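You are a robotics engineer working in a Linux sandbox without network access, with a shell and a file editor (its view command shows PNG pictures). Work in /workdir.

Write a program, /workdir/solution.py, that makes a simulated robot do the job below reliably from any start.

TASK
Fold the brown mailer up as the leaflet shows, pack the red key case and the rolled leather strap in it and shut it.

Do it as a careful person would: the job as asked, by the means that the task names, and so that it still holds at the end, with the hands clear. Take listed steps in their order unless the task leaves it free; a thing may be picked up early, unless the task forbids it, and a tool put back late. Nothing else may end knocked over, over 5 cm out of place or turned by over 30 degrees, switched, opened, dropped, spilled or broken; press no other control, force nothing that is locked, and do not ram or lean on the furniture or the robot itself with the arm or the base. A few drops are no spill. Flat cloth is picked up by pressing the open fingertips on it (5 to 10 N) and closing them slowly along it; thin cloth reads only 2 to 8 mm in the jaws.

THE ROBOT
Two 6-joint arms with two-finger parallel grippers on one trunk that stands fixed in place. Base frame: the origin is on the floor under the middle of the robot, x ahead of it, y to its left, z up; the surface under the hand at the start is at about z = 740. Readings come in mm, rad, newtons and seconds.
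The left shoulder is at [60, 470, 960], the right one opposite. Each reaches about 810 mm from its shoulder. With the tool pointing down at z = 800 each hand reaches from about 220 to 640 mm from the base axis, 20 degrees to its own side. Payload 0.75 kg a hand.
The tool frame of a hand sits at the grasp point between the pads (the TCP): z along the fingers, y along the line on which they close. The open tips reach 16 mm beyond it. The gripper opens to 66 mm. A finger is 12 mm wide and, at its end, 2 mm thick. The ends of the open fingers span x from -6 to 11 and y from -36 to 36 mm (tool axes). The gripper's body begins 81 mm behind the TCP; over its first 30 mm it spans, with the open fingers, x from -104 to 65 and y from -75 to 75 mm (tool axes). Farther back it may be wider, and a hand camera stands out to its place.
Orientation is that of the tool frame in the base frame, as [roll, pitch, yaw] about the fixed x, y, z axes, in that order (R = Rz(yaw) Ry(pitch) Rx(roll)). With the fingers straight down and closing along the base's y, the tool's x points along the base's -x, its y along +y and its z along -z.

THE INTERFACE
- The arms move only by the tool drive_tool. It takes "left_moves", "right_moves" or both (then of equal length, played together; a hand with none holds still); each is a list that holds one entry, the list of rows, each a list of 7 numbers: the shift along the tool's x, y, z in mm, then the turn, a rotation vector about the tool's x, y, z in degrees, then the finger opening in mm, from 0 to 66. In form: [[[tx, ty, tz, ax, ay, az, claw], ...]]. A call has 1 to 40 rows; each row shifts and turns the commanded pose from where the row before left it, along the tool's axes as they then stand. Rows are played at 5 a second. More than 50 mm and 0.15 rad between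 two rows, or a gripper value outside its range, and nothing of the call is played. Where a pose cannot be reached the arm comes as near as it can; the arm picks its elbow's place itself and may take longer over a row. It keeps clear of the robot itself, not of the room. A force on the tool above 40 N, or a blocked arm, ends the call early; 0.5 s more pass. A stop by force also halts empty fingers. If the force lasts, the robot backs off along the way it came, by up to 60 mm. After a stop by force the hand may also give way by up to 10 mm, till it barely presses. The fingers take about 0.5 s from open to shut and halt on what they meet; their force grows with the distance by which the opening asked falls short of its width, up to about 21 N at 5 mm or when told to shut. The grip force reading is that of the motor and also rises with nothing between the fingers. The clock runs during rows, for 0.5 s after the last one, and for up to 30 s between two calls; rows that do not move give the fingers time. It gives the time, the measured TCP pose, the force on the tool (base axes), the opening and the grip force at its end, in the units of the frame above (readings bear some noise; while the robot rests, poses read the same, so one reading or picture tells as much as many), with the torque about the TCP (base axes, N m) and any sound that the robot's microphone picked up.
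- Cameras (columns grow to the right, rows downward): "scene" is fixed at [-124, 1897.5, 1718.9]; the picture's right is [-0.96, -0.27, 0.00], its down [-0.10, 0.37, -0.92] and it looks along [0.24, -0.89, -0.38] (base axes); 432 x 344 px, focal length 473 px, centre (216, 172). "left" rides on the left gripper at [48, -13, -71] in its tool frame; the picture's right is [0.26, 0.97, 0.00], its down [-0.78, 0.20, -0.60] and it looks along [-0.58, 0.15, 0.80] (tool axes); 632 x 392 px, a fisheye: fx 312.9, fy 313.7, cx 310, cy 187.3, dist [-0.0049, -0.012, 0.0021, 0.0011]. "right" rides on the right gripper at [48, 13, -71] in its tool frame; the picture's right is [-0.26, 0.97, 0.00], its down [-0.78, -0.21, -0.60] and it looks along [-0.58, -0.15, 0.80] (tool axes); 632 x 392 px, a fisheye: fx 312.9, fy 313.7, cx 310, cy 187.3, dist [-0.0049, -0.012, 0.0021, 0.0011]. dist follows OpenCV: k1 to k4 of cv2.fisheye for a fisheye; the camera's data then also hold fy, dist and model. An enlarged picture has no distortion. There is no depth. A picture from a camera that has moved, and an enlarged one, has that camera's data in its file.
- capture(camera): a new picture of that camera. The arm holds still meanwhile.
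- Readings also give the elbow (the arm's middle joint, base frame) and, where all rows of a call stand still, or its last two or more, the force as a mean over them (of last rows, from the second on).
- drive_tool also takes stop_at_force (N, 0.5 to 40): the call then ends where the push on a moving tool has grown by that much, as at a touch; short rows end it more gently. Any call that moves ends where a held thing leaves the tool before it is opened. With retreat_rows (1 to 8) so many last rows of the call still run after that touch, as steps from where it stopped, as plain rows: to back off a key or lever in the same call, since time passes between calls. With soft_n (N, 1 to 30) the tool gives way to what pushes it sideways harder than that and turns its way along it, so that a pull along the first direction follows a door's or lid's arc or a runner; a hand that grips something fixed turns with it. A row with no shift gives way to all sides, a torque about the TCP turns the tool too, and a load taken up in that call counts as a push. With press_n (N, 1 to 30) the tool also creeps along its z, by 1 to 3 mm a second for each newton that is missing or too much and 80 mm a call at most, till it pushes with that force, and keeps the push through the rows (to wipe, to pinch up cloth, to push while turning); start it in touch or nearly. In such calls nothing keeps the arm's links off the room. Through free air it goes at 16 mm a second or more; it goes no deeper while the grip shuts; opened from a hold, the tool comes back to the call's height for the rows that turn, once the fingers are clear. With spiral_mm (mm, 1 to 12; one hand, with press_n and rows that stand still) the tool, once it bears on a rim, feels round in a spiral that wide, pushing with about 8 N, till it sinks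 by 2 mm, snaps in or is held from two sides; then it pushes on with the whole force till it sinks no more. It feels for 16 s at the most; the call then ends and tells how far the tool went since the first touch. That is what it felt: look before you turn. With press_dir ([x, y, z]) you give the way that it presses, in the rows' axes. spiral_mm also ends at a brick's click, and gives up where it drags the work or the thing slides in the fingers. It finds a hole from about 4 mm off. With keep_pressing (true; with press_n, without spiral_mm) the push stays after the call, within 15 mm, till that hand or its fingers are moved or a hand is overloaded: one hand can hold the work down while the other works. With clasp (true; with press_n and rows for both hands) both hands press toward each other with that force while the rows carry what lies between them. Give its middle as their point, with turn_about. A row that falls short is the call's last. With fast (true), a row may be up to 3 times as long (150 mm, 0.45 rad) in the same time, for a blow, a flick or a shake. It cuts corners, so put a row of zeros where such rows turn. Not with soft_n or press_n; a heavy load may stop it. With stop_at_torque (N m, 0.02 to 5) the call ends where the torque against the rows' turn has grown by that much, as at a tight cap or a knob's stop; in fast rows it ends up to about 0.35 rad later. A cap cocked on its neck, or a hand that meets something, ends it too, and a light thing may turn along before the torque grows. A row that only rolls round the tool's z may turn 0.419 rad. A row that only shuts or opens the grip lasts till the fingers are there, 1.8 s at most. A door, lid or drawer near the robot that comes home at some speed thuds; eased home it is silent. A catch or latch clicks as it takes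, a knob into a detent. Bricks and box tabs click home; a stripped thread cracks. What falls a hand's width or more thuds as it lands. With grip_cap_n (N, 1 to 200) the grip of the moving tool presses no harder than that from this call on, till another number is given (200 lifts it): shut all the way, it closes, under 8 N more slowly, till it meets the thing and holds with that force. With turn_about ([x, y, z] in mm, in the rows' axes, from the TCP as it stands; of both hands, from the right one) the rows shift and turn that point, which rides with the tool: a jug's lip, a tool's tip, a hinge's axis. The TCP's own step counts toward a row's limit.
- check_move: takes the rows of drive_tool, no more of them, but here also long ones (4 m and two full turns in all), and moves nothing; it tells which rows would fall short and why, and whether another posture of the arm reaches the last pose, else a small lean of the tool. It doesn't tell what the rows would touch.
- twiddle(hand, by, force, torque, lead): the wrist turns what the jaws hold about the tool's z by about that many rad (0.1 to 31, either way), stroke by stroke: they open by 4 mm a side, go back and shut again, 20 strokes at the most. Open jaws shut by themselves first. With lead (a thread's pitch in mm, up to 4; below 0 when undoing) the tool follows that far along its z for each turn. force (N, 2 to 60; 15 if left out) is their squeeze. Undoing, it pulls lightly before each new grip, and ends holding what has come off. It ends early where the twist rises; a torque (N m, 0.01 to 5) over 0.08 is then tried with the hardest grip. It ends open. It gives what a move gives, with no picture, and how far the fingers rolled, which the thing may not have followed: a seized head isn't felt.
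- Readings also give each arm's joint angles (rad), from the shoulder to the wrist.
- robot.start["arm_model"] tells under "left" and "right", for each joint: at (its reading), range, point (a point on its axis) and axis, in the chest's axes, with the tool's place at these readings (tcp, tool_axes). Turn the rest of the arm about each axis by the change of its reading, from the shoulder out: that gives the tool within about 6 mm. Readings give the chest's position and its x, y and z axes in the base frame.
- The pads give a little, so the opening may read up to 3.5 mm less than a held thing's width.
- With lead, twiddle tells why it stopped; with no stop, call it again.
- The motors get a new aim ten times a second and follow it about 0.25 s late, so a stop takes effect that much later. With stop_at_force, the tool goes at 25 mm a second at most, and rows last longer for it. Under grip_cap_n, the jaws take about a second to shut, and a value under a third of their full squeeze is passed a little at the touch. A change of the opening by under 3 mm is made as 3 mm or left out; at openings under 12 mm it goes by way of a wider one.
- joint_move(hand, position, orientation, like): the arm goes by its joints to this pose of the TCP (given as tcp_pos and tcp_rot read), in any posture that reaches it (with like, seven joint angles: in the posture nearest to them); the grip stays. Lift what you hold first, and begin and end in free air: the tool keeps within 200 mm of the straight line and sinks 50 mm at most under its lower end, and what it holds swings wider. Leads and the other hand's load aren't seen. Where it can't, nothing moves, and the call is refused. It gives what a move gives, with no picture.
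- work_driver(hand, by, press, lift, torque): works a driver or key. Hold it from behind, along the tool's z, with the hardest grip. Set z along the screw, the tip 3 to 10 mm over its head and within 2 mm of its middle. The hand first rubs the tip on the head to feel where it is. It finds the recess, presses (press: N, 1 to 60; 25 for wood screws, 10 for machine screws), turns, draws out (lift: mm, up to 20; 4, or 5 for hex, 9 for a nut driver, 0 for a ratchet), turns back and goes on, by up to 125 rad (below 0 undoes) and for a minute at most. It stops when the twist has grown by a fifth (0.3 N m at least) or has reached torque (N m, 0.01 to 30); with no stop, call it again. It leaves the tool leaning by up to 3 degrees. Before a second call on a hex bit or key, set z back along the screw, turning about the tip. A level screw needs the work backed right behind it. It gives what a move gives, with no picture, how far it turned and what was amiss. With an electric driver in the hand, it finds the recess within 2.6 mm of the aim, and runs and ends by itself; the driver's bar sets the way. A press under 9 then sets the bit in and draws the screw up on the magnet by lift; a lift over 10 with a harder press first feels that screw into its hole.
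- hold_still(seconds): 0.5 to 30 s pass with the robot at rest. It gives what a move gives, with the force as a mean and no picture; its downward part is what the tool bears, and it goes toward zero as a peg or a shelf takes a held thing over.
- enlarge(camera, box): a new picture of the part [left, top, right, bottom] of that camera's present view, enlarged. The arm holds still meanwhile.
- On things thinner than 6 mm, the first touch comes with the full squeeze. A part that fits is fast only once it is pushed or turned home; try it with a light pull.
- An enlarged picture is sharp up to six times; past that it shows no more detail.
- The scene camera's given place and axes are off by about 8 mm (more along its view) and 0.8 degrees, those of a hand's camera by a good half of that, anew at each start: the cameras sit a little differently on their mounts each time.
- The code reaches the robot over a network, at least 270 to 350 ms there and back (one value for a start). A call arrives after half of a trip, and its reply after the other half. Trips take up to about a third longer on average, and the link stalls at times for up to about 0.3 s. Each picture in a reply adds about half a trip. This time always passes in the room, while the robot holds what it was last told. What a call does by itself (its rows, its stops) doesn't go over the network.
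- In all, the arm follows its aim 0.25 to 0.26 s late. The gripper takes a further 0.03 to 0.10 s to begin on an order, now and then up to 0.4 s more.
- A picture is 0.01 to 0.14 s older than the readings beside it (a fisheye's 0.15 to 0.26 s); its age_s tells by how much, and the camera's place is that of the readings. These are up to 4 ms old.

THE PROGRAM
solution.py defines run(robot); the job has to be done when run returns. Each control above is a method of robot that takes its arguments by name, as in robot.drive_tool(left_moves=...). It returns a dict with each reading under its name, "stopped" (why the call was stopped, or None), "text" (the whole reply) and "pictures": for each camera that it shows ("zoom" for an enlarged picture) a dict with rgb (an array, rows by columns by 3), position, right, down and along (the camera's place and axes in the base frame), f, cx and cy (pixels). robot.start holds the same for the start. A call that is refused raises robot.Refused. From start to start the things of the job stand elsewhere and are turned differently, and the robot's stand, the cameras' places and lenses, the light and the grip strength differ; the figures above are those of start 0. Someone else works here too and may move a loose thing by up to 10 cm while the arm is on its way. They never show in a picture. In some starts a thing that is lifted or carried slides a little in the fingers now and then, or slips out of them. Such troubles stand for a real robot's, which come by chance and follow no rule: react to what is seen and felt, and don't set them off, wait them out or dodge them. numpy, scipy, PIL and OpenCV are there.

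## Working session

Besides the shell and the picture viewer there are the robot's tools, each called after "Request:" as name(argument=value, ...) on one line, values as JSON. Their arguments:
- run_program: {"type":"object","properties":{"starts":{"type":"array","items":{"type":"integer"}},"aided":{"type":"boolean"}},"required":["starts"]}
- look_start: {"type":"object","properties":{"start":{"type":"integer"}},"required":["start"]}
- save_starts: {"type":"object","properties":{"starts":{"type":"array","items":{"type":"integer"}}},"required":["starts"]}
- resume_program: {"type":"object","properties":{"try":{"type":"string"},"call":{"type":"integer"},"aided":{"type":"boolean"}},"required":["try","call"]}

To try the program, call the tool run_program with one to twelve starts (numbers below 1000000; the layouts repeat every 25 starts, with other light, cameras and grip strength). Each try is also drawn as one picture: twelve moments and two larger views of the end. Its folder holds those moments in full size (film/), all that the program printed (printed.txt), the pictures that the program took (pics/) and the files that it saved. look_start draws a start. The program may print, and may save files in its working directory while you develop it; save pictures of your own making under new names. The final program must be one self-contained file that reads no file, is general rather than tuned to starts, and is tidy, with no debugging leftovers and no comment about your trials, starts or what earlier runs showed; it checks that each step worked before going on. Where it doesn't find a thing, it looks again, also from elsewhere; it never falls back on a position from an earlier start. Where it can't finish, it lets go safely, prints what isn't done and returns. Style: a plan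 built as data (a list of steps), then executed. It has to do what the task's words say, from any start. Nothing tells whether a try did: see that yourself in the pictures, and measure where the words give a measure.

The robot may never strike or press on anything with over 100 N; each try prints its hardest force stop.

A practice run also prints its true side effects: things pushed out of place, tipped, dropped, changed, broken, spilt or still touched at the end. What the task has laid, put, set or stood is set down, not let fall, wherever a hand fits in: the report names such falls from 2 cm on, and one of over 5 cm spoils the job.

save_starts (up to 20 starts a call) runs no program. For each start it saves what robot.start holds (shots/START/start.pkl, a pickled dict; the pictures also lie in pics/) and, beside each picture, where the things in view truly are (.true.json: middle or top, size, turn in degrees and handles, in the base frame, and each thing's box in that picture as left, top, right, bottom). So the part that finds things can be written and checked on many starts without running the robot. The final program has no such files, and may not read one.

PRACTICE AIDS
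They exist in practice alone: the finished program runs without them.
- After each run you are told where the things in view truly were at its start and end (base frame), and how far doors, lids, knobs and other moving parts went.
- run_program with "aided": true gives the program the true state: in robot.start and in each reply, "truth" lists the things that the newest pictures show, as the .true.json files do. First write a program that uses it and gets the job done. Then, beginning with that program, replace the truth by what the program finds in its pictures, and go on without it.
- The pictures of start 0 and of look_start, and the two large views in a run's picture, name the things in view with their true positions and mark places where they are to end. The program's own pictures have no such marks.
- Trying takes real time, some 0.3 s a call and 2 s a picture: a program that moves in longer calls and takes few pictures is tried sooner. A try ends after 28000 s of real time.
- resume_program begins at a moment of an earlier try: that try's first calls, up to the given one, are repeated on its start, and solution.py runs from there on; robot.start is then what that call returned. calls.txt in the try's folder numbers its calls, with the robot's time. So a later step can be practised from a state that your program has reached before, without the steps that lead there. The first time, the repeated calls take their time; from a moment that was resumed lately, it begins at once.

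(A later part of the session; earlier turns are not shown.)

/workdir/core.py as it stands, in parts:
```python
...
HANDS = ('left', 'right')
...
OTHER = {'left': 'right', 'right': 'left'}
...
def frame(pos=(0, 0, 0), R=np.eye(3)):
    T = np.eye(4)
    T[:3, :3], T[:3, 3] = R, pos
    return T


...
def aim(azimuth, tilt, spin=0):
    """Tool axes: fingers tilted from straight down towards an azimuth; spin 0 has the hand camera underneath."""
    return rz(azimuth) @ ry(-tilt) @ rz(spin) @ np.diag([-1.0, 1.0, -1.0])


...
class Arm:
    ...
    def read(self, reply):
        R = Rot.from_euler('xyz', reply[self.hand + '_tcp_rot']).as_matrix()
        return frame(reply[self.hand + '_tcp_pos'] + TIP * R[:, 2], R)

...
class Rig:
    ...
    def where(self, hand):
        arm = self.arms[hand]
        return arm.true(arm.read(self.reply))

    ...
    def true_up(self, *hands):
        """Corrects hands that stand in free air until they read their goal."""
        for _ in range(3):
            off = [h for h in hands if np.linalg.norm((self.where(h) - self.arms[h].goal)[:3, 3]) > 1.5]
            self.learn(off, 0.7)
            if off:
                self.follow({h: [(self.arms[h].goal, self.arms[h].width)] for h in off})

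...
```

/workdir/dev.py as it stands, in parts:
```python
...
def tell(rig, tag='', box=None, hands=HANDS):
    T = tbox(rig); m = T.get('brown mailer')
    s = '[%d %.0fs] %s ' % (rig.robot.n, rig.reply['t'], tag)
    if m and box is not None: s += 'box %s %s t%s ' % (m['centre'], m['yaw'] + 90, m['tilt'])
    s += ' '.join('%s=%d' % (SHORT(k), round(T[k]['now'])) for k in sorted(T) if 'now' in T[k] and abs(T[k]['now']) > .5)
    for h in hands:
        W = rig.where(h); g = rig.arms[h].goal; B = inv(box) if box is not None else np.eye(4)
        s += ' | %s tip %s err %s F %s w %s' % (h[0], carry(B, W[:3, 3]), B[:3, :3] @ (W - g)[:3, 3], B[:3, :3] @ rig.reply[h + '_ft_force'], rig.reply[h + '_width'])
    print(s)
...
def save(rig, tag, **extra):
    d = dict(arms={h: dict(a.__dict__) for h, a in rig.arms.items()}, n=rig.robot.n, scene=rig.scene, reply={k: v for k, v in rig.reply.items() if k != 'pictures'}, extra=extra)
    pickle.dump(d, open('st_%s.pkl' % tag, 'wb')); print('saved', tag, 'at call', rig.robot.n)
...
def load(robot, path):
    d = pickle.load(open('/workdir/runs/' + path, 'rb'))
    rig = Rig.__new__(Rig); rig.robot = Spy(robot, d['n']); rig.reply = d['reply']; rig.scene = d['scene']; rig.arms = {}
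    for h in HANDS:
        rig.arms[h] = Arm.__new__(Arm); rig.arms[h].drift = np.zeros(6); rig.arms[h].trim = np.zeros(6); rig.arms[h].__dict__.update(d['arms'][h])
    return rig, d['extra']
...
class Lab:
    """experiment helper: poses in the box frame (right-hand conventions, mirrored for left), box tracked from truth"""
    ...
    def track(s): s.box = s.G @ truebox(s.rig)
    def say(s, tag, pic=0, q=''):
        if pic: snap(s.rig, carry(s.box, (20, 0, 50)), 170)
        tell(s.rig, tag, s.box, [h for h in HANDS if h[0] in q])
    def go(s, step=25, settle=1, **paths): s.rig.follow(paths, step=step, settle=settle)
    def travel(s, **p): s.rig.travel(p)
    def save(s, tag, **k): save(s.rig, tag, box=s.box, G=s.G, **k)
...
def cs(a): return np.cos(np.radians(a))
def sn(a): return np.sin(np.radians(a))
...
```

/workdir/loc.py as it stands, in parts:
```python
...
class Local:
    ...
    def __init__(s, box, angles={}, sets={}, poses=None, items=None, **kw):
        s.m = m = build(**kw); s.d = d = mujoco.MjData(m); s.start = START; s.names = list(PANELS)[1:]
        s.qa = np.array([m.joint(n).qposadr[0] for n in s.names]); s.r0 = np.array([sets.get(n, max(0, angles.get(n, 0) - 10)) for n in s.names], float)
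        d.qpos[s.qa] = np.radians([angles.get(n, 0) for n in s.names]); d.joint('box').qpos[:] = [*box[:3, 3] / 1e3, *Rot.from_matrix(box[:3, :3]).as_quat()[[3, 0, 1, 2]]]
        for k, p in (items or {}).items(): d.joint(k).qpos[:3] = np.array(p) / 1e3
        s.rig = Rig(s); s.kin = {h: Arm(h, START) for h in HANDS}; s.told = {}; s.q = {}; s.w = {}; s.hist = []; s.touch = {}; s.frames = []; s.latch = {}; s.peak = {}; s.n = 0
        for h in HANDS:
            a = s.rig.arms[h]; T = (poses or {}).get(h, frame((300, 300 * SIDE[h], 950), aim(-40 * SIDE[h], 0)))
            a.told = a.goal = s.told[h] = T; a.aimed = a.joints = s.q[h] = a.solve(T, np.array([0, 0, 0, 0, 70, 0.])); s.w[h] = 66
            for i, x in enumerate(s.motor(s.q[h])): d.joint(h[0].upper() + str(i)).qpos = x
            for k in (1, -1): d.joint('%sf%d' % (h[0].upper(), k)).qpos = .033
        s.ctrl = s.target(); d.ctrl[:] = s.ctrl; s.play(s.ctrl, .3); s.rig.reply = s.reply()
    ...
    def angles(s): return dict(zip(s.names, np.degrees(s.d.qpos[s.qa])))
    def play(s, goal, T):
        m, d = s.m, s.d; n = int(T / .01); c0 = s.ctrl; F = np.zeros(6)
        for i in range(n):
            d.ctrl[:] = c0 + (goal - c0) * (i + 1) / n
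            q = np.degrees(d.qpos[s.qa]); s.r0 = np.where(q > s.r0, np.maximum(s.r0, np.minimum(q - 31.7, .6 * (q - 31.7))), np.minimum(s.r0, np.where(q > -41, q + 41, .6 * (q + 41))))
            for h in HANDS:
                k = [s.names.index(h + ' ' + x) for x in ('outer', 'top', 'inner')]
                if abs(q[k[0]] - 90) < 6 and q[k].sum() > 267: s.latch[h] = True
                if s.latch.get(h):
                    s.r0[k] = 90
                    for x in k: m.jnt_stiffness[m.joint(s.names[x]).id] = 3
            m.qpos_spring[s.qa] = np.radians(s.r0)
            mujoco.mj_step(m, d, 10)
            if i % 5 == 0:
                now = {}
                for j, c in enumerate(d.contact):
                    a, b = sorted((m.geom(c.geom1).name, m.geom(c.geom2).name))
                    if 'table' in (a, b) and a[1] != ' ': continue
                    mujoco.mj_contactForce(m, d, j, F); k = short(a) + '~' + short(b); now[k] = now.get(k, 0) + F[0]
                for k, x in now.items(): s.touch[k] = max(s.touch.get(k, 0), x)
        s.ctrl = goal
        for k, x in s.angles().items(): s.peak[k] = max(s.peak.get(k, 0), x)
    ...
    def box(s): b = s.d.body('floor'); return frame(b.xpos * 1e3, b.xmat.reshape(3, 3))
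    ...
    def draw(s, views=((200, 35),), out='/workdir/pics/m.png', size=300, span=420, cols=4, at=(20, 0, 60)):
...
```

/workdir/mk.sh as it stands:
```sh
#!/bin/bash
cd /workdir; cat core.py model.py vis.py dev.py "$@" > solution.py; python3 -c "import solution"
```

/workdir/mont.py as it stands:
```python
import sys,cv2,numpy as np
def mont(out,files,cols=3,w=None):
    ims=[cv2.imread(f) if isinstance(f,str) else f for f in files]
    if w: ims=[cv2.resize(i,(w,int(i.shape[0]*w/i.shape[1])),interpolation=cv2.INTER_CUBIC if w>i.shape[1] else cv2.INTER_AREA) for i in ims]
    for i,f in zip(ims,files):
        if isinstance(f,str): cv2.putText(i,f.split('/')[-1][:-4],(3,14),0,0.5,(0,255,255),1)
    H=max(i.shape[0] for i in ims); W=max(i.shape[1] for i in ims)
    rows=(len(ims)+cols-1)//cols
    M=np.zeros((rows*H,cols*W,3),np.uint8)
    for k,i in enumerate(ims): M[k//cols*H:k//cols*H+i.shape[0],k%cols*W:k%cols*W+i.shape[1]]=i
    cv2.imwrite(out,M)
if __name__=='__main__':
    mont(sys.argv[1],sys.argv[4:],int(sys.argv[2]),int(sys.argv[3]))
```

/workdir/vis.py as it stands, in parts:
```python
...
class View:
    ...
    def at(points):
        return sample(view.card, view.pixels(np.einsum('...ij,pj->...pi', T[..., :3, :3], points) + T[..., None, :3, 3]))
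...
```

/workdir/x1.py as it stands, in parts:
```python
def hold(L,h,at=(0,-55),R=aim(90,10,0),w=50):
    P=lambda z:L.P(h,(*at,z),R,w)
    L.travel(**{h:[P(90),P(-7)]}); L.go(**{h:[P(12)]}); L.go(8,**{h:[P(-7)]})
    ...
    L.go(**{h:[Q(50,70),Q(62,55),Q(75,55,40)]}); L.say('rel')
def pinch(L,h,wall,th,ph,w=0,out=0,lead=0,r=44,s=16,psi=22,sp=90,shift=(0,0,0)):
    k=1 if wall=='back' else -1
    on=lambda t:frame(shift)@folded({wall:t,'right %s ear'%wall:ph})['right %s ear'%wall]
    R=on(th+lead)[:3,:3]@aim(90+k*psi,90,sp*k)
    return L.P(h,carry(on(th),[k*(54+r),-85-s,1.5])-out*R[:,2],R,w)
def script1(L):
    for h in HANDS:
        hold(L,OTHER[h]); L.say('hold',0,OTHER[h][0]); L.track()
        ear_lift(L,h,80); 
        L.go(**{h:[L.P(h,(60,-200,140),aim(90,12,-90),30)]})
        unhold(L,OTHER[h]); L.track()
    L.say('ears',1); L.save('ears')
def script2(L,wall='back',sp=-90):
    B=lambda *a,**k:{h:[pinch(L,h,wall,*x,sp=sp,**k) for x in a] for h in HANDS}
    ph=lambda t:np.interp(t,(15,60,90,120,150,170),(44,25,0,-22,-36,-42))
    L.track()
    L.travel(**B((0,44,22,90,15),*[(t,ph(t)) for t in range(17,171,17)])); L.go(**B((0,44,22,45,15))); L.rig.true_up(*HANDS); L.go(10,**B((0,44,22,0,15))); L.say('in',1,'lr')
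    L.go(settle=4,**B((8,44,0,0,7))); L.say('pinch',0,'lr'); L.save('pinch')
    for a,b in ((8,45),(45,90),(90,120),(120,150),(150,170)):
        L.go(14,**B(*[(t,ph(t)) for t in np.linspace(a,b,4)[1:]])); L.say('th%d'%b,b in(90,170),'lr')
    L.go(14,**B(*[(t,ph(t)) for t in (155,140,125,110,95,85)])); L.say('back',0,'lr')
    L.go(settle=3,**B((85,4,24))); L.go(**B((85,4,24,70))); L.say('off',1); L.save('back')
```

```bash
cd /workdir; cat runs/025_start13/printed.txt | cut -c1-900
python3 - <<'E'
s=open('x1.py').read()
a=s.index('def hold('); b=s.index('def pinch(')
s='''def hold(L,h,at=(0,-55),R=aim(90,15,0),w=36):
    P=lambda z:L.P(h,(*at,z),R,w)
    L.travel(**{h:[P(90),P(-7)]}); L.go(**{h:[P(12)]}); L.go(8,**{h:[P(-7)]})
def unhold(L,h,at=(0,-55),R=aim(90,15,0),w=36):
    L.go(**{h:[L.P(h,(*at,15),R,w),L.P(h,(at[0],at[1]-20,90),R,w),L.P(h,(at[0],at[1]-110,120),R,w)]})
def ear_lift(L,h,u,top=92):
    Q=lambda r,a,z=0:L.P(h,(u,-85-r*cs(a),z+r*sn(a)),aim(90,12,-90*np.sign(u)),30,-np.sign(u))
    L.travel(**{h:[Q(60,0,70),Q(40,90)]}); L.go(**{h:[Q(56,0,5)]}); L.rig.true_up(h); L.go(4,**{h:[Q(54,0,-1),Q(35,0,-1)]})
    L.go(8,**{h:[Q(50-o,a,1) for a,o in ((0,15),(15,15),(30,14),(45,11),(60,9),(75,8),(top,9))]}); L.say('lift',0,h[0])
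    L.go(**{h:[Q(50,70),Q(62,55),Q(75,55,40),Q(130,20,90)]}); L.say('rel')
def ears_up(L,u):
    for h in HANDS:
        hold(L,OTHER[h],(u,-50)); L.track()
        ear_lift(L,h,u)
        unhold(L,OTHER[h],(u,-50)); L.track()
'''+s[b:]
a=s.index('def script1('); b=s.index('def script2(')
s=s[:a]+'''def script1(L):
    ears_up(L,80); L.say('ears',1); L.save('ears')
'''+s[b:]
open('x1.py','w').write(s)
E
cat > r1.py <<'E'
def run(robot):
    rig,ex=load(robot,'017_start13/st_drag.pkl'); L=Lab(rig,ex['box'],ex['G']); L.track()
    try: script1(L); script2(L)
    except Trouble as e: print('TROUBLE',e); L.say('trouble',1,'lr')
E
./mk.sh x1.py r1.py
```

```text
['start', 94.3, 'in', 94.3, (89.2, 89.0), (82.3, 82.3), (77.2, 77.2), (70.5, 74.4), (60.5, 74.4), (51.3, 74.4), (39.7, 70.8)]
['out', 70.8, (0, 77.1, 77.6), (0, 87.8, 88.0), (0, 101.9, 90.7), (25, 102.2, 90.7), (0, 121.7, 90.7), (0, 140.6, 90.7), (25, 139.3, 90.7), 90.7]
```

Request:
resume_program(try="017_start13", call=42, aided=true)

```text
start 13: the program ran to its end; ended at 183 s after 43 calls; force stops 0; side effects: none; picture: runs/031_start13/film.png
truly, at the start (base frame, mm): brown mailer middle [320.0, -93.0, 741.0], turned -85.0 degrees; red key case middle [383.0, -435.0, 748.0], turned 19.0 degrees; brown mailer inside top [324.0, -93.0, 743.0], turned -85.0 degrees; rolled leather strap middle [370.0, 283.0, 751.0], turned -90.0 degrees; brown mailer right inner wall middle [337.0, -281.0, 741.0], turned to 0.0 degrees (shut 90.0, open 0.0); brown mailer right wall top middle [334.0, -247.0, 741.0], turned to 0.0 degrees (shut 90.0, open 0.0); brown mailer right outer wall middle [331.0, -213.0, 741.0], turned to -0.0 degrees (shut 90.0, open 0.0); brown mailer right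 back ear middle [414.0, -193.0, 741.0], turned to 0.0 degrees (shut 90.0, open 0.0); brown mailer left back ear middle [393.0, 23.0, 741.0], turned to 0.0 degrees (shut 90.0, open 0.0); brown mailer left outer wall middle [308.0, 26.0, 741.0], turned to -0.0 degrees (shut 90.0, open 0.0); brown mailer left wall top middle [305.0, 61.0, 741.0], turned to 0.0 degrees (shut 90.0, open 0.0); brown mailer right front ear middle [246.0, -209.0, 741.0], turned to -0.0 degrees (shut 90.0, open 0.0); brown mailer left inner wall middle [302.0, 95.0, 741.0], turned to 0.0 degrees (shut 90.0, open 0.0); brown mailer left lid wing middle [479.0, 23.0, 741.0], turned to 0.0 degrees (shut 90.0, open 0.0); brown mailer back wall middle [405.0, -85.0, 741.0], turned to -0.0 degrees (shut 90.0, open 0.0); brown mailer left front ear middle [226.0, 7.0, 741.0], turned to -0.0 degrees (shut 90.0, open 0.0)
truly, at the end (base frame, mm): brown mailer middle [385.0, -39.0, 741.0], turned -89.0 degrees; red key case middle [383.0, -435.0, 748.0], turned 19.0 degrees; brown mailer inside top [389.0, -39.0, 743.0], turned -89.0 degrees; rolled leather strap middle [370.0, 283.0, 751.0], turned -90.0 degrees; brown mailer right back ear middle [442.0, -147.0, 772.0], turned to 3.8 degrees (shut 90.0, open 0.0); brown mailer left back ear middle [440.0, 70.0, 772.0], turned to 2.0 degrees (shut 90.0, open 0.0); brown mailer left lid wing middle [449.0, 62.0, 857.0], turned to 0.2 degrees (shut 90.0, open 0.0); brown mailer right lid wing middle [451.0, -138.0, 857.0], turned to 0.2 degrees (shut 90.0, open 0.0); brown mailer right inner wall middle [387.0, -228.0, 742.0], turned to -0.0 degrees (shut 90.0, open 0.0); brown mailer left inner wall middle [384.0, 150.0, 742.0], turned to -0.0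 degrees (shut 90.0, open 0.0); brown mailer right wall top middle [387.0, -194.0, 742.0], turned to -0.0 degrees (shut 90.0, open 0.0); brown mailer left wall top middle [384.0, 116.0, 742.0], turned to -0.0 degrees (shut 90.0, open 0.0); brown mailer right outer wall middle [387.0, -159.0, 742.0], turned to 0.2 degrees (shut 90.0, open 0.0); brown mailer left outer wall middle [384.0, 81.0, 742.0], turned to 0.3 degrees (shut 90.0, open 0.0); brown mailer right front ear middle [302.0, -148.0, 742.0], turned to 0.3 degrees (shut 90.0, open 0.0); brown mailer left front ear middle [300.0, 69.0, 742.0], turned to 0.1 degrees (shut 90.0, open 0.0)
truly, parts that move: brown mailer right inner wall turns from 90 (shut) to 0 (open) degrees: 0 at the start, 0 to 0 on the way, -0 at the end; brown mailer right wall top turns from 90 (shut) to 0 (open) degrees: 0 at the start, 0 to 0 on the way, -0 at the end; brown mailer right outer wall turns from 90 (shut) to 0 (open) degrees: -0 at the start, -0 to 0.3 on the way, 0.2 at the end; brown mailer right back ear turns from 90 (shut) to 0 (open) degrees: 0 at the start, -44.6 to 86.3 on the way, 3.8 at the end; brown mailer left back ear turns from 90 (shut) to 0 (open) degrees: 0 at the start, -45.2 to 80.9 on the way, 2 at the end; brown mailer left outer wall turns from 90 (shut) to 0 (open) degrees: -0 at the start, -0 to 0.3 on the way, 0.3 at the end; brown mailer left wall top turns from 90 (shut) to 0 (open) degrees: 0 at the start, 0 to 0 on the way, -0 at the end; brown mailer right front ear turns from 90 (shut) to 0 (open) degrees: -0 at the start, -0 to 0.3 on the way, 0.3 at the end
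[52 107s] lift box [376.0, -29.0, 742.0] -2.0 t0 LbackE=81 | l tip [90.4 76.9 53.2] err [10.4  8.   8.1] F [-11.1  17.5   9.5] w 30.4
[53 110s] rel box [376.0, -29.0, 742.0] -2.0 t0 LbackE=40
[64 137s] lift box [385.0, -38.0, 742.0] 0.0 t0 LbackE=40 RbackE=86 | r tip [ 89.6 -73.8  53.6] err [ 9.6 -4.9  8.5] F [ -9.  -12.7  11.1] w 30.0
[65 140s] rel box [385.0, -38.0, 742.0] 0.0 t0 LbackE=40 RbackE=43
[67 143s] ears box [384.0, -38.0, 742.0] 0.0 t0 LbackE=40 RbackE=43
saved ears at call 67
[73 158s] in box [384.0, -38.0, 742.0] 0.0 t0 LbackE=40 RbackE=43 | l tip [98.4 96.6 14.8] err [0.4 0.1 2.2] F [-8.9  5.6  4.5] w 22.0 | r tip [ 98.2 -97.6  12.8] err [ 0.2 -1.1  0.2] F [-9.5 -3.9  4.6] w 22.0
[74 161s] pinch box [384.0, -40.0, 742.0] 1.0 t0 back=6 LbackE=44 RbackE=45 | l tip [98.3 97.8 19. ] err [2.3 1.2 0.3] F [12.4 -7.5 -7.6] w 2.8 | r tip [ 98.8 -96.3  18.6] err [ 2.8  0.2 -0.1] F [10.6  4.6 -5.4] w 2.4
saved pinch at call 74
[75 163s] th45 box [381.0, -39.0, 743.0] 1.0 t1 back=37 LbackE=32 RbackE=32 | l tip [80.  99.7 40.4] err [0.8 1.1 1.9] F [ 8.  -3.9 -7.2] w 2.4 | r tip [ 80.7 -98.4  39. ] err [1.5 0.3 0.5] F [ 7.9  2.6 -5.1] w 2.4
[77 167s] th90 box [385.0, -39.0, 741.0] 1.0 t0 back=89 RbackE=1 | l tip [ 54.4 101.5  48. ] err [0.4 0.5 2.5] F [-3.8  1.8  4.2] w 2.0 | r tip [  55.6 -101.5   45.3] err [ 1.6 -0.5 -0.2] F [-7.6 -1.6  6.1] w 2.0
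[78 169s] th120 box [386.0, -39.0, 741.0] 0.0 t0 back=119 LbackE=-22 RbackE=-22 | l tip [ 38.2 100.5  45.3] err [1.  0.7 2.7] F [-0.7  1.7 -3.1] w 2.0 | r tip [  39.5 -100.5   42.9] err [ 2.3 -0.7  0.3] F [ 4.8  2.  -6. ] w 2.0
[79 172s] th150 box [385.0, -39.0, 742.0] 0.0 t1 LbackE=-36 RbackE=-36 | l tip [19.8 98.2 34.9] err [-0.8  0.2  3.2] F [ 7.  -4.2 -4.5] w 2.0 | r tip [ 21.3 -98.5  33.4] err [ 0.7 -0.6  1.7] F [ 7.2  2.6 -4.3] w 2.0
[81 174s] th170 box [385.0, -38.0, 742.0] 0.0 t1 LbackE=-45 RbackE=-45 | l tip [19.5 95.9 34.1] err [ 7.  -1.  14.4] F [ 6.7 -5.6  1.4] w 4.8 | r tip [ 21.6 -95.9  32.3] err [ 9.1  1.  12.7] F [6.1 2.1 5.4] w 4.4
[82 179s] back box [385.0, -39.0, 742.0] 1.0 t0 back=85 LbackE=4 RbackE=4 | l tip [ 57.7 101.8  47.4] err [1.1 0.8 2. ] F [ 6.3 -2.4 -6.6] w 2.0 | r tip [  58.2 -101.2   44.9] err [ 1.5 -0.2 -0.6] F [ 7.1  2.  -6.8] w 2.0
[85 182s] off box [385.0, -39.0, 741.0] 1.0 t0 LbackE=2 RbackE=4
saved back at call 85
```

```bash
cd /workdir
ls runs/031_start13/pics; python3 mont.py pics/m.png 3 500 runs/031_start13/pics/0{67,73,76,80,85}_zoom.png 2>&1 | tail -1
```

```text
055_zoom.json
055_zoom.png
089_zoom.json
089_zoom.png
096_zoom.json
096_zoom.png
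101_zoom.json
101_zoom.png
106_zoom.json
106_zoom.png
111_zoom.json
111_zoom.png
AttributeError: 'NoneType' object has no attribute 'shape'
```

```bash
cd /workdir; python3 mont.py pics/m.png 3 480 runs/031_start13/pics/{089,096,101,106,111}_zoom.png 2>&1 | tail -1
```

```text
(no output)
```

View /workdir/pics/m.png

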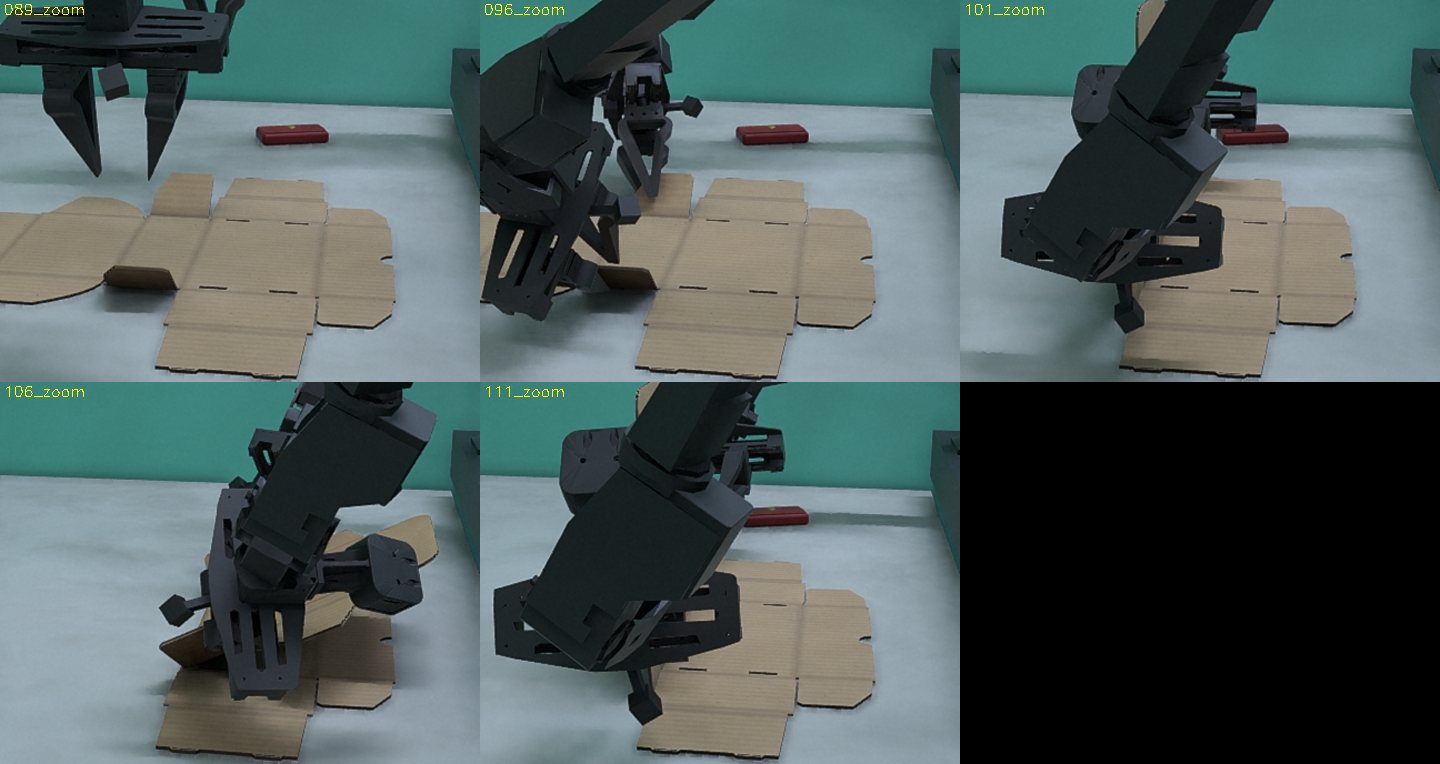

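```bash
cd /workdir
python3 - <<'E'
s=open('loc.py').read()
old=s[s.index("            q = np.degrees(d.qpos[s.qa]); s.r0 = np.where"):s.index("            for h in HANDS:\n                k = [s.names")]
new="""            q = np.degrees(d.qpos[s.qa]); s.r0 = np.where(q > s.r0, np.maximum(s.r0, np.minimum(q - 13, .522 * (q - 13))), np.minimum(s.r0, np.where(q > -41, q + 41, .6 * (q + 41))))
            m.dof_frictionloss[s.va] = s.k0 * np.radians(.7 + .12 * abs(s.r0))
"""
s=s.replace(old,new)
s=s.replace("s.r0 = np.array([sets.get(n, max(0, angles.get(n, 0) - 10)) for n in s.names], float)","s.r0 = np.array([sets.get(n, angles.get(n, 0) / 1.12) for n in s.names], float); s.va = np.array([m.joint(n).dofadr[0] for n in s.names]); s.k0 = np.array([m.joint(n).stiffness[0] for n in s.names])")
open('loc.py','w').write(s)
s=open('dev.py').read()
s=s.replace("""    for h in hands:
        W = rig.where(h)""","""    for wall, part in (('back', 'back ear'), ('front', 'front ear'), ('lid', 'lid wing')):
        for k, t in T.items():
            if k.endswith(part) and box is not None:
                ax = box[:3, :3].T @ np.array(t['axis']) * (1 if 'left' in k else -1)
                a = np.degrees(np.arctan2(ax[2], -ax[0]) if wall != 'front' else np.arctan2(-ax[2], ax[0])); a = np.degrees(np.arctan2(ax[2] * (-1 if wall == 'front' else 1), ax[0]))
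                if abs(a) > 1: s += ' %s~%d' % (wall, round(a))
                break
    for h in hands:
        W = rig.where(h)""")
open('dev.py','w').write(s)
s=open('x1.py').read()
a=s.index('def script2(')
s=s[:a]+'''def wall_roll(L,wall='back',top=156,end=90):
    B=lambda *a,**k:{h:[pinch(L,h,wall,*x,sp=-90,**k) for x in a] for h in HANDS}
    ph=lambda t:np.interp(t,(15,60,90,120,150,170),(44,25,0,-22,-36,-42))
    L.track()
    L.travel(**B((0,44,22,90,15),*[(t,ph(t)) for t in np.linspace(17,top,9)])); L.go(**B((0,44,22,45,15))); L.rig.true_up(*HANDS); L.go(10,**B((0,44,22,0,15))); L.say('in',0,'lr')
    L.go(settle=4,**B((8,44,0,0,7))); L.say('pinch',0,'lr')
    for a,b in ((8,90),(90,140),(140,top)):
        L.go(14,**B(*[(t,ph(t)) for t in np.linspace(a,b,6)[1:]])); L.say('th%d'%b,b==top,'lr')
    L.go(14,**B(*[(t,ph(t)) for t in np.linspace(top,end,6)[1:]])); L.say('back',0,'lr')
    L.go(settle=3,**B((end,0,30))); L.go(**B((end,0,30,70))); L.say('off',1); L.save(wall)
def clamp(L,h,v=35,z=34,w=0,out=0,u=-54):
    R=aim(90,30,180); return L.P(h,np.array([u,-v,z])-out*R[:,2],R,w)
def hold_front(L,h):
    L.track(); L.travel(**{h:[clamp(L,h,w=40,out=100),clamp(L,h)]}); L.go(**{h:[clamp(L,h,w=40,out=50,u=-57)]}); L.rig.true_up(h)
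    L.go(12,**{h:[clamp(L,h,w=40,u=-57)]}); L.go(settle=4,**{h:[clamp(L,h)]}); L.go(**{h:[clamp(L,h,z=31)]}); L.say('clamp',0,h[0]); L.track()
def free_front(L,h):
    L.go(**{h:[clamp(L,h)]}); L.go(settle=3,**{h:[clamp(L,h,w=30,u=-55)]}); L.go(**{h:[clamp(L,h,w=30,u=-55,out=60),clamp(L,h,w=30,u=-55,out=130,v=90)]}); L.say('free'); L.track()
def jaws(L,h,k,a,b,v,z=44,tilt=70):
    return L.P(h,(k*(54+(a+b)/2),-85-v,z),aim(90,tilt,0),a-b)
def ear_fold(L,h,wall):
    k=1 if wall=='back' else -1
    J=lambda *a:jaws(L,h,k,*a)
    L.travel(**{h:[J(20,20,95,60),J(0,0,-23)]}); L.go(**{h:[J(20,20,70)]}); L.rig.true_up(h); L.go(15,**{h:[J(20,20,34)]}); L.say('behind',0,h[0])
    L.go(8,**{h:[J(14,5,35),J(13,-10,34),J(13,-22,26),J(13,-28,14),J(12,-29,0)]}); L.say('90',1,h[0])
    L.go(8,**{h:[J(8,-28,-12),J(4,-22,-20),J(2,-12,-23)]}); L.go(settle=4,**{h:[J(-1.5,-1.5,-23)]}); L.say('squeeze',1,h[0])
    L.go(8,**{h:[J(2,-12,-23),J(3,-26,-20),J(3,-32,-8),J(4,-32,10)]}); L.go(**{h:[J(4,-32,60),J(4,-32,95,70)]}); L.say('out')
def script3(L):
    ears_up(L,-80); L.say('ears',1); L.save('fears'); wall_roll(L,'front')
def script4(L):
    for h in ('right','left'):
        hold_front(L,OTHER[h])
        for wall in ('back','front'): ear_fold(L,h,wall); L.track()
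        L.save(h+'ears')
        free_front(L,OTHER[h])
'''
s=s.replace("    L.go(8,**{h:[Q(50-o,a,1) for a,o in ((0,15),(15,15),(30,14),(45,11),(60,9),(75,8),(top,9))]})","    L.go(8,**{h:[Q(50-o,a,1) for a,o in ((0,15),(15,15),(30,13),(45,9),(60,6),(75,5),(top,6))]})")
s=s.replace("def ear_lift(L,h,u,top=92)","def ear_lift(L,h,u,top=86)")
open('x1.py','w').write(s)
E
cat > l1.py <<'E'
exec(open('loc.py').read()); exec(open('x1.py').read())
S=Local(frame((385,-39,740)),angles=dict(back=85))
try: L=Lab(S); script3(L); script4(L)
finally: S.draw(((300,25),),cols=4,size=300)
E
time python3 l1.py | grep -v '^      q' | cut -c1-330
```

```text
lift      box [386.  -37.7  -0.1] y0.2 t0 back=80 LfrontE=91 | Lf-1~LfrontE:22 Lf-1~table:24 Rf+1~front:28 Rf-1~front:26 | hands=-3
rel       box [386.  -37.6  -0. ] y0.2 t0 back=80 LfrontE=46 | Lf-1~LfrontE:19 Rf+1~front:27 Rf-1~front:3 | hands=3
lift      box [385.9 -39.2  -0.1] y0.3 t0 back=80 LfrontE=46 RfrontE=92 | Lf+1~front:20 Lf-1~front:20 Rf+1~RfrontE:31 Rf+1~front:26 Rf+1~table:27 Rf-1~front:2 | hands=-2
rel       box [385.9 -39.2   0. ] y0.3 t0 back=80 LfrontE=46 RfrontE=46 | Lf+1~front:6 Lf-1~front:19 Rf+1~RfrontE:21 | hands=21
ears      box [385.4 -38.6  -0. ] y0.1 t0 back=80 LfrontE=46 RfrontE=46 | Lf+1~front:5 Lf-1~front:18 | 
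in        box [385.4 -38.6  -0. ] y0.1 t0 back=80 LfrontE=46 RfrontE=46 | Ld405~platform:197 Rd405~platform:227 | Lplat=-0 Lpitch=16 Rplat=-0 Rpitch=17
pinch     box [385.4 -38.6  -0. ] y0.1 t0 back=79 LfrontE=46 RfrontE=46 | Ld405~platform:185 Rd405~platform:205 | Lplat=-0 Rplat=-0
th90      box [385.4 -38.6  -0. ] y0.1 t0 back=79 LfrontE=43 RfrontE=42 | Ld405~platform:308 Rd405~platform:175 Rf+1~RfrontE:0 | Lplat=5 Rplat=0
th140     box [385.4 -38.6  -0. ] y0.1 t0 back=79 LfrontE=43 RfrontE=42 |  | 
th156     box [385.4 -38.6  -0. ] y0.1 t0 back=79 LfrontE=43 RfrontE=42 |  | 
back      box [385.4 -38.6  -0. ] y0.1 t0 back=79 LfrontE=43 RfrontE=42 |  | 
off       box [385.4 -38.6  -0. ] y0.1 t0 back=79 LfrontE=43 RfrontE=42 |  | 
clamp     box [385.4 -38.6  -0. ] y0.1 t0 back=79 LfrontE=43 RfrontE=42 |  | 
behind    box [385.4 -38.6  -0. ] y0.1 t0 back=79 LfrontE=43 RfrontE=42 |  | 
90        box [362.1 -11.2  -0. ] y-11.7 t0 back=79 LfrontE=43 RfrontE=42 RbackE=4 | Rf+1~RbackE:1 | 
squeeze   box [361.1  -9.2  -0. ] y-12.0 t0 back=79 LfrontE=43 RfrontE=42 | Rf+1~RbackE:0 | 
out       box [358.4  -9.5  -0. ] y-13.7 t0 back=79 LfrontE=43 RfrontE=42 |  | 
behind    box [358.4  -9.5  -0. ] y-13.7 t0 back=79 LfrontE=43 RfrontE=42 | Rrail~platform:131 | Rplat=-0
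90        box [383.9   9.9  -0. ] y-20.4 t0 back=79 LfrontE=43 RfrontE=36 | Rf+1~RfrontE:1 Rf-1~RfrontE:1 Rrail~platform:32 | Rplat=-0
squeeze   box [396.9  21.7  -0. ] y-27.3 t0 back=79 LfrontE=43 RfrontE=31 | Rf+1~RfrontE:1 Rf-1~RfrontE:1 | Rplat=18
out       box [397.3  22.   -0. ] y-27.2 t0 back=79 LfrontE=43 RfrontE=35 | Rf-1~RfrontE:0 | Rplat=6
free      box [397.3  22.   -0. ] y-27.2 t0 back=79 LfrontE=43 RfrontE=35 |  | Rplat=4Traceback (most recent call last):
  File "/workdir/l1.py", line 3, in <module>
    try: L=Lab(S); script3(L); script4(L)
                               ~~~~~~~^^^
  File "<string>", line 53, in script4
  File "<string>", line 36, in hold_front
  File "<string>", line 157, in travel
  File "<string>", line 234, in travel
  File "<string>", line 241, in play
Trouble: the right hand cannot reach [310. -29. 861.], joints [  60.   31.   36. -176.  -24.   -6.]

real	0m36.827s
user	0m36.229s
sys	0m0.328s
```

```bash
cd /workdir; sed -i 's/R=aim(90,15,0),w=36/R=aim(90,24,0),w=36/' x1.py; cat > l1.py <<'E'
exec(open('loc.py').read()); exec(open('x1.py').read())
S=Local(frame((420,-25,740)),angles=dict(back=85))
try: L=Lab(S); script3(L); script4(L)
finally: S.draw(((300,25),),cols=4,size=300)
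E
time python3 l1.py | grep -v '^      q' | cut -c1-330
```

```text
lift      box [422.2 -21.3  -0. ] y-0.0 t0 back=81 LfrontE=90 | Lf-1~LfrontE:18 Lf-1~table:76 Rf+1~front:22 Rf-1~front:22 | hands=17
rel       box [422.3 -21.3  -0. ] y0.0 t0 back=81 LfrontE=45 | Lf-1~LfrontE:18 Rf+1~front:21 Rf-1~front:4 | hands=23
lift      box [423.9 -25.6  -0.1] y0.4 t0 back=81 LfrontE=45 RfrontE=90 | Lf+1~front:18 Lf-1~front:19 Rf+1~RfrontE:26 Rf+1~front:20 Rf+1~table:23 Rf-1~front:2 | hands=18
rel       box [423.9 -25.6   0. ] y0.4 t0 back=81 LfrontE=45 RfrontE=45 | Lf+1~front:3 Lf-1~front:18 Rf+1~RfrontE:20 | hands=24
ears      box [423.2 -24.9  -0. ] y0.2 t0 back=80 LfrontE=45 RfrontE=45 | Lf+1~front:2 Lf-1~front:17 | 
in        box [423.2 -24.9  -0. ] y0.2 t0 back=80 LfrontE=45 RfrontE=45 |  | Lpitch=17 Rpitch=16
pinch     box [423.3 -24.9  -0. ] y0.1 t0 front=11 back=80 LfrontE=44 RfrontE=44 | Lf+1~LfrontE:22 Lf-1~LfrontE:23 Rf+1~RfrontE:23 Rf-1~RfrontE:23 | 
th90      box [422.5 -24.5   1.8] y0.3 t2 front=88 back=74 | Lf+1~LfrontE:30 Lf-1~LfrontE:30 Rf+1~RfrontE:35 Rf-1~RfrontE:33 | 
th140     box [425.1 -24.2   1.8] y0.4 t2 front=138 back=75 LfrontE=-31 RfrontE=-31 | Lf+1~LfrontE:38 Lf-1~LfrontE:38 Rf+1~RfrontE:32 Rf-1~RfrontE:30 | 
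th156     box [424.6 -24.1   2.2] y0.6 t2 front=154 back=74 LfrontE=-37 RfrontE=-37 | Lf+1~LfrontE:32 Lf-1~LfrontE:31 Rf+1~RfrontE:34 Rf-1~RfrontE:29 | 
back      box [423.  -24.2   2.7] y0.2 t2 front=88 back=74 Router=-2 | Lf+1~LfrontE:33 Lf-1~LfrontE:32 Rf+1~RfrontE:32 Rf-1~RfrontE:31 | 
off       box [423.2 -24.1  -0. ] y0.2 t0 front=83 back=74 LfrontE=3 RfrontE=3 | Lf+1~LfrontE:23 Lf-1~LfrontE:21 Rf+1~RfrontE:21 Rf-1~RfrontE:19 | 
clamp     box [423.6 -24.   -0. ] y0.2 t0 front=90 back=73 LfrontE=3 RfrontE=3 | Lf+1~front:24 Lf-1~front:24 | 
behind    box [424. -24.  -0.] y0.3 t0 front=90 back=73 LfrontE=3 RfrontE=3 RbackE=3 | Lf+1~front:24 Lf-1~front:22 | 
90        box [424.4 -24.   -0. ] y0.4 t0 front=90 back=83 LfrontE=3 RfrontE=3 RbackE=95 | Lf+1~front:23 Lf-1~front:22 Rf+1~RbackE:2 | 
squeeze   box [425.5 -20.8  -0. ] y0.5 t0 front=90 back=90 lid=2 LfrontE=3 RfrontE=3 RbackE=180 Rwing=-2 | Lf+1~front:24 Lf-1~front:22 Rf+1~RbackE:8 Rf+1~back:13 Rf-1~RbackE:7 Rf-1~Rwing:5 Rf-1~back:15 | 
out       box [425.5 -22.5   0. ] y0.2 t0 front=90 back=81 LfrontE=3 RfrontE=3 RbackE=98 | Lf+1~front:25 Lf-1~front:26 Rf+1~RbackE:8 Rf+1~back:13 Rf-1~RbackE:7 Rf-1~Rwing:3 Rf-1~back:14 | 
behind    box [425.9 -22.3   0. ] y0.3 t0 front=90 back=78 LfrontE=3 RfrontE=3 RbackE=98 | Lf+1~front:26 Lf-1~front:25 | 
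90        box [425.7 -21.8   0. ] y0.2 t0 front=90 back=76 LfrontE=3 RfrontE=94 RbackE=98 | Lf+1~front:24 Lf-1~front:23 Rf-1~RfrontE:2 | 
squeeze   box [427.  -20.4  -0. ] y0.4 t0 front=90 back=76 LfrontE=3 RfrontE=180 RbackE=98 | Lf+1~front:23 Lf-1~front:23 Rf+1~RfrontE:10 Rf+1~front:18 Rf-1~RfrontE:15 Rf-1~front:15 | 
out       box [426.6 -21.1   0.1] y0.3 t0 front=90 back=75 LfrontE=3 RfrontE=98 RbackE=98 | Lf+1~front:24 Lf-1~front:23 Rf+1~RfrontE:7 Rf+1~front:13 Rf-1~RfrontE:8 Rf-1~front:12 | 
free      box [427.2 -20.1  -0. ] y0.1 t0 front=83 back=74 LfrontE=3 RfrontE=98 RbackE=98 | Lf+1~front:22 Lf-1~front:22 | 
clamp     box [427.9 -20.1  -0. ] y0.0 t0 front=90 back=74 LfrontE=3 RfrontE=98 RbackE=98 | Rf+1~front:22 Rf-1~front:23 | 
behind    box [430.2 -20.1  -0. ] y-0.1 t0 front=90 back=74 LfrontE=3 LbackE=4 RfrontE=98 RbackE=98 | Lf-1~LbackE:1 Rf+1~front:22 Rf-1~front:24 | 
90        box [430.2 -20.3  -0. ] y-0.1 t0 front=90 back=83 LfrontE=3 LbackE=94 RfrontE=98 RbackE=98 | Lf-1~LbackE:2 Rf+1~front:23 Rf-1~front:23 | 
squeeze   box [430.3 -22.8  -0. ] y0.1 t0 front=90 back=90 lid=2 LfrontE=4 LbackE=180 Lwing=-2 RfrontE=98 RbackE=98 | Lf+1~LbackE:8 Lf+1~Lwing:4 Lf+1~back:15 Lf-1~LbackE:8 Lf-1~back:13 Rf+1~front:24 Rf-1~front:25 | 
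out       box [430.2 -21.4  -0. ] y0.1 t0 front=90 back=84 LfrontE=3 LbackE=98 RfrontE=98 RbackE=98 | Lf+1~LbackE:7 Lf+1~Lwing:2 Lf+1~back:14 Lf-1~LbackE:8 Lf-1~back:13 Rf+1~front:23 Rf-1~front:24 | 
behind    box [430.7 -21.5   0. ] y-0.0 t0 front=90 back=83 LfrontE=3 LbackE=98 RfrontE=98 RbackE=98 | Lcam~strap:19 Rf+1~front:23 Rf-1~front:23 | 
90        box [430.4 -21.9  -0. ] y-0.0 t0 front=90 back=81 LfrontE=88 LbackE=98 RfrontE=98 RbackE=98 | Lf+1~LfrontE:2 Rf+1~front:24 Rf-1~front:23 | 
squeeze   box [431.  -23.3  -0. ] y-0.1 t0 front=90 back=81 LfrontE=180 LbackE=98 RfrontE=98 RbackE=98 | Lf+1~LfrontE:15 Lf+1~front:13 Lf-1~LfrontE:14 Lf-1~front:14 Rf+1~front:23 Rf-1~front:25 | 
out       box [431.1 -22.9   0.1] y-0.1 t0 front=90 back=79 LfrontE=98 LbackE=98 RfrontE=98 RbackE=97 | Lcam~strap:3 Lf+1~LfrontE:14 Lf+1~front:8 Lf-1~LfrontE:14 Lf-1~front:9 Rf+1~front:24 Rf-1~front:25 | 
free      box [431.5 -24.6  -0. ] y-0.0 t0 front=83 back=79 LfrontE=98 LbackE=98 RfrontE=98 RbackE=97 | Rf+1~front:21 Rf-1~front:21 | 
real	1m45.591s
user	1m45.431s
sys	0m0.203s
```

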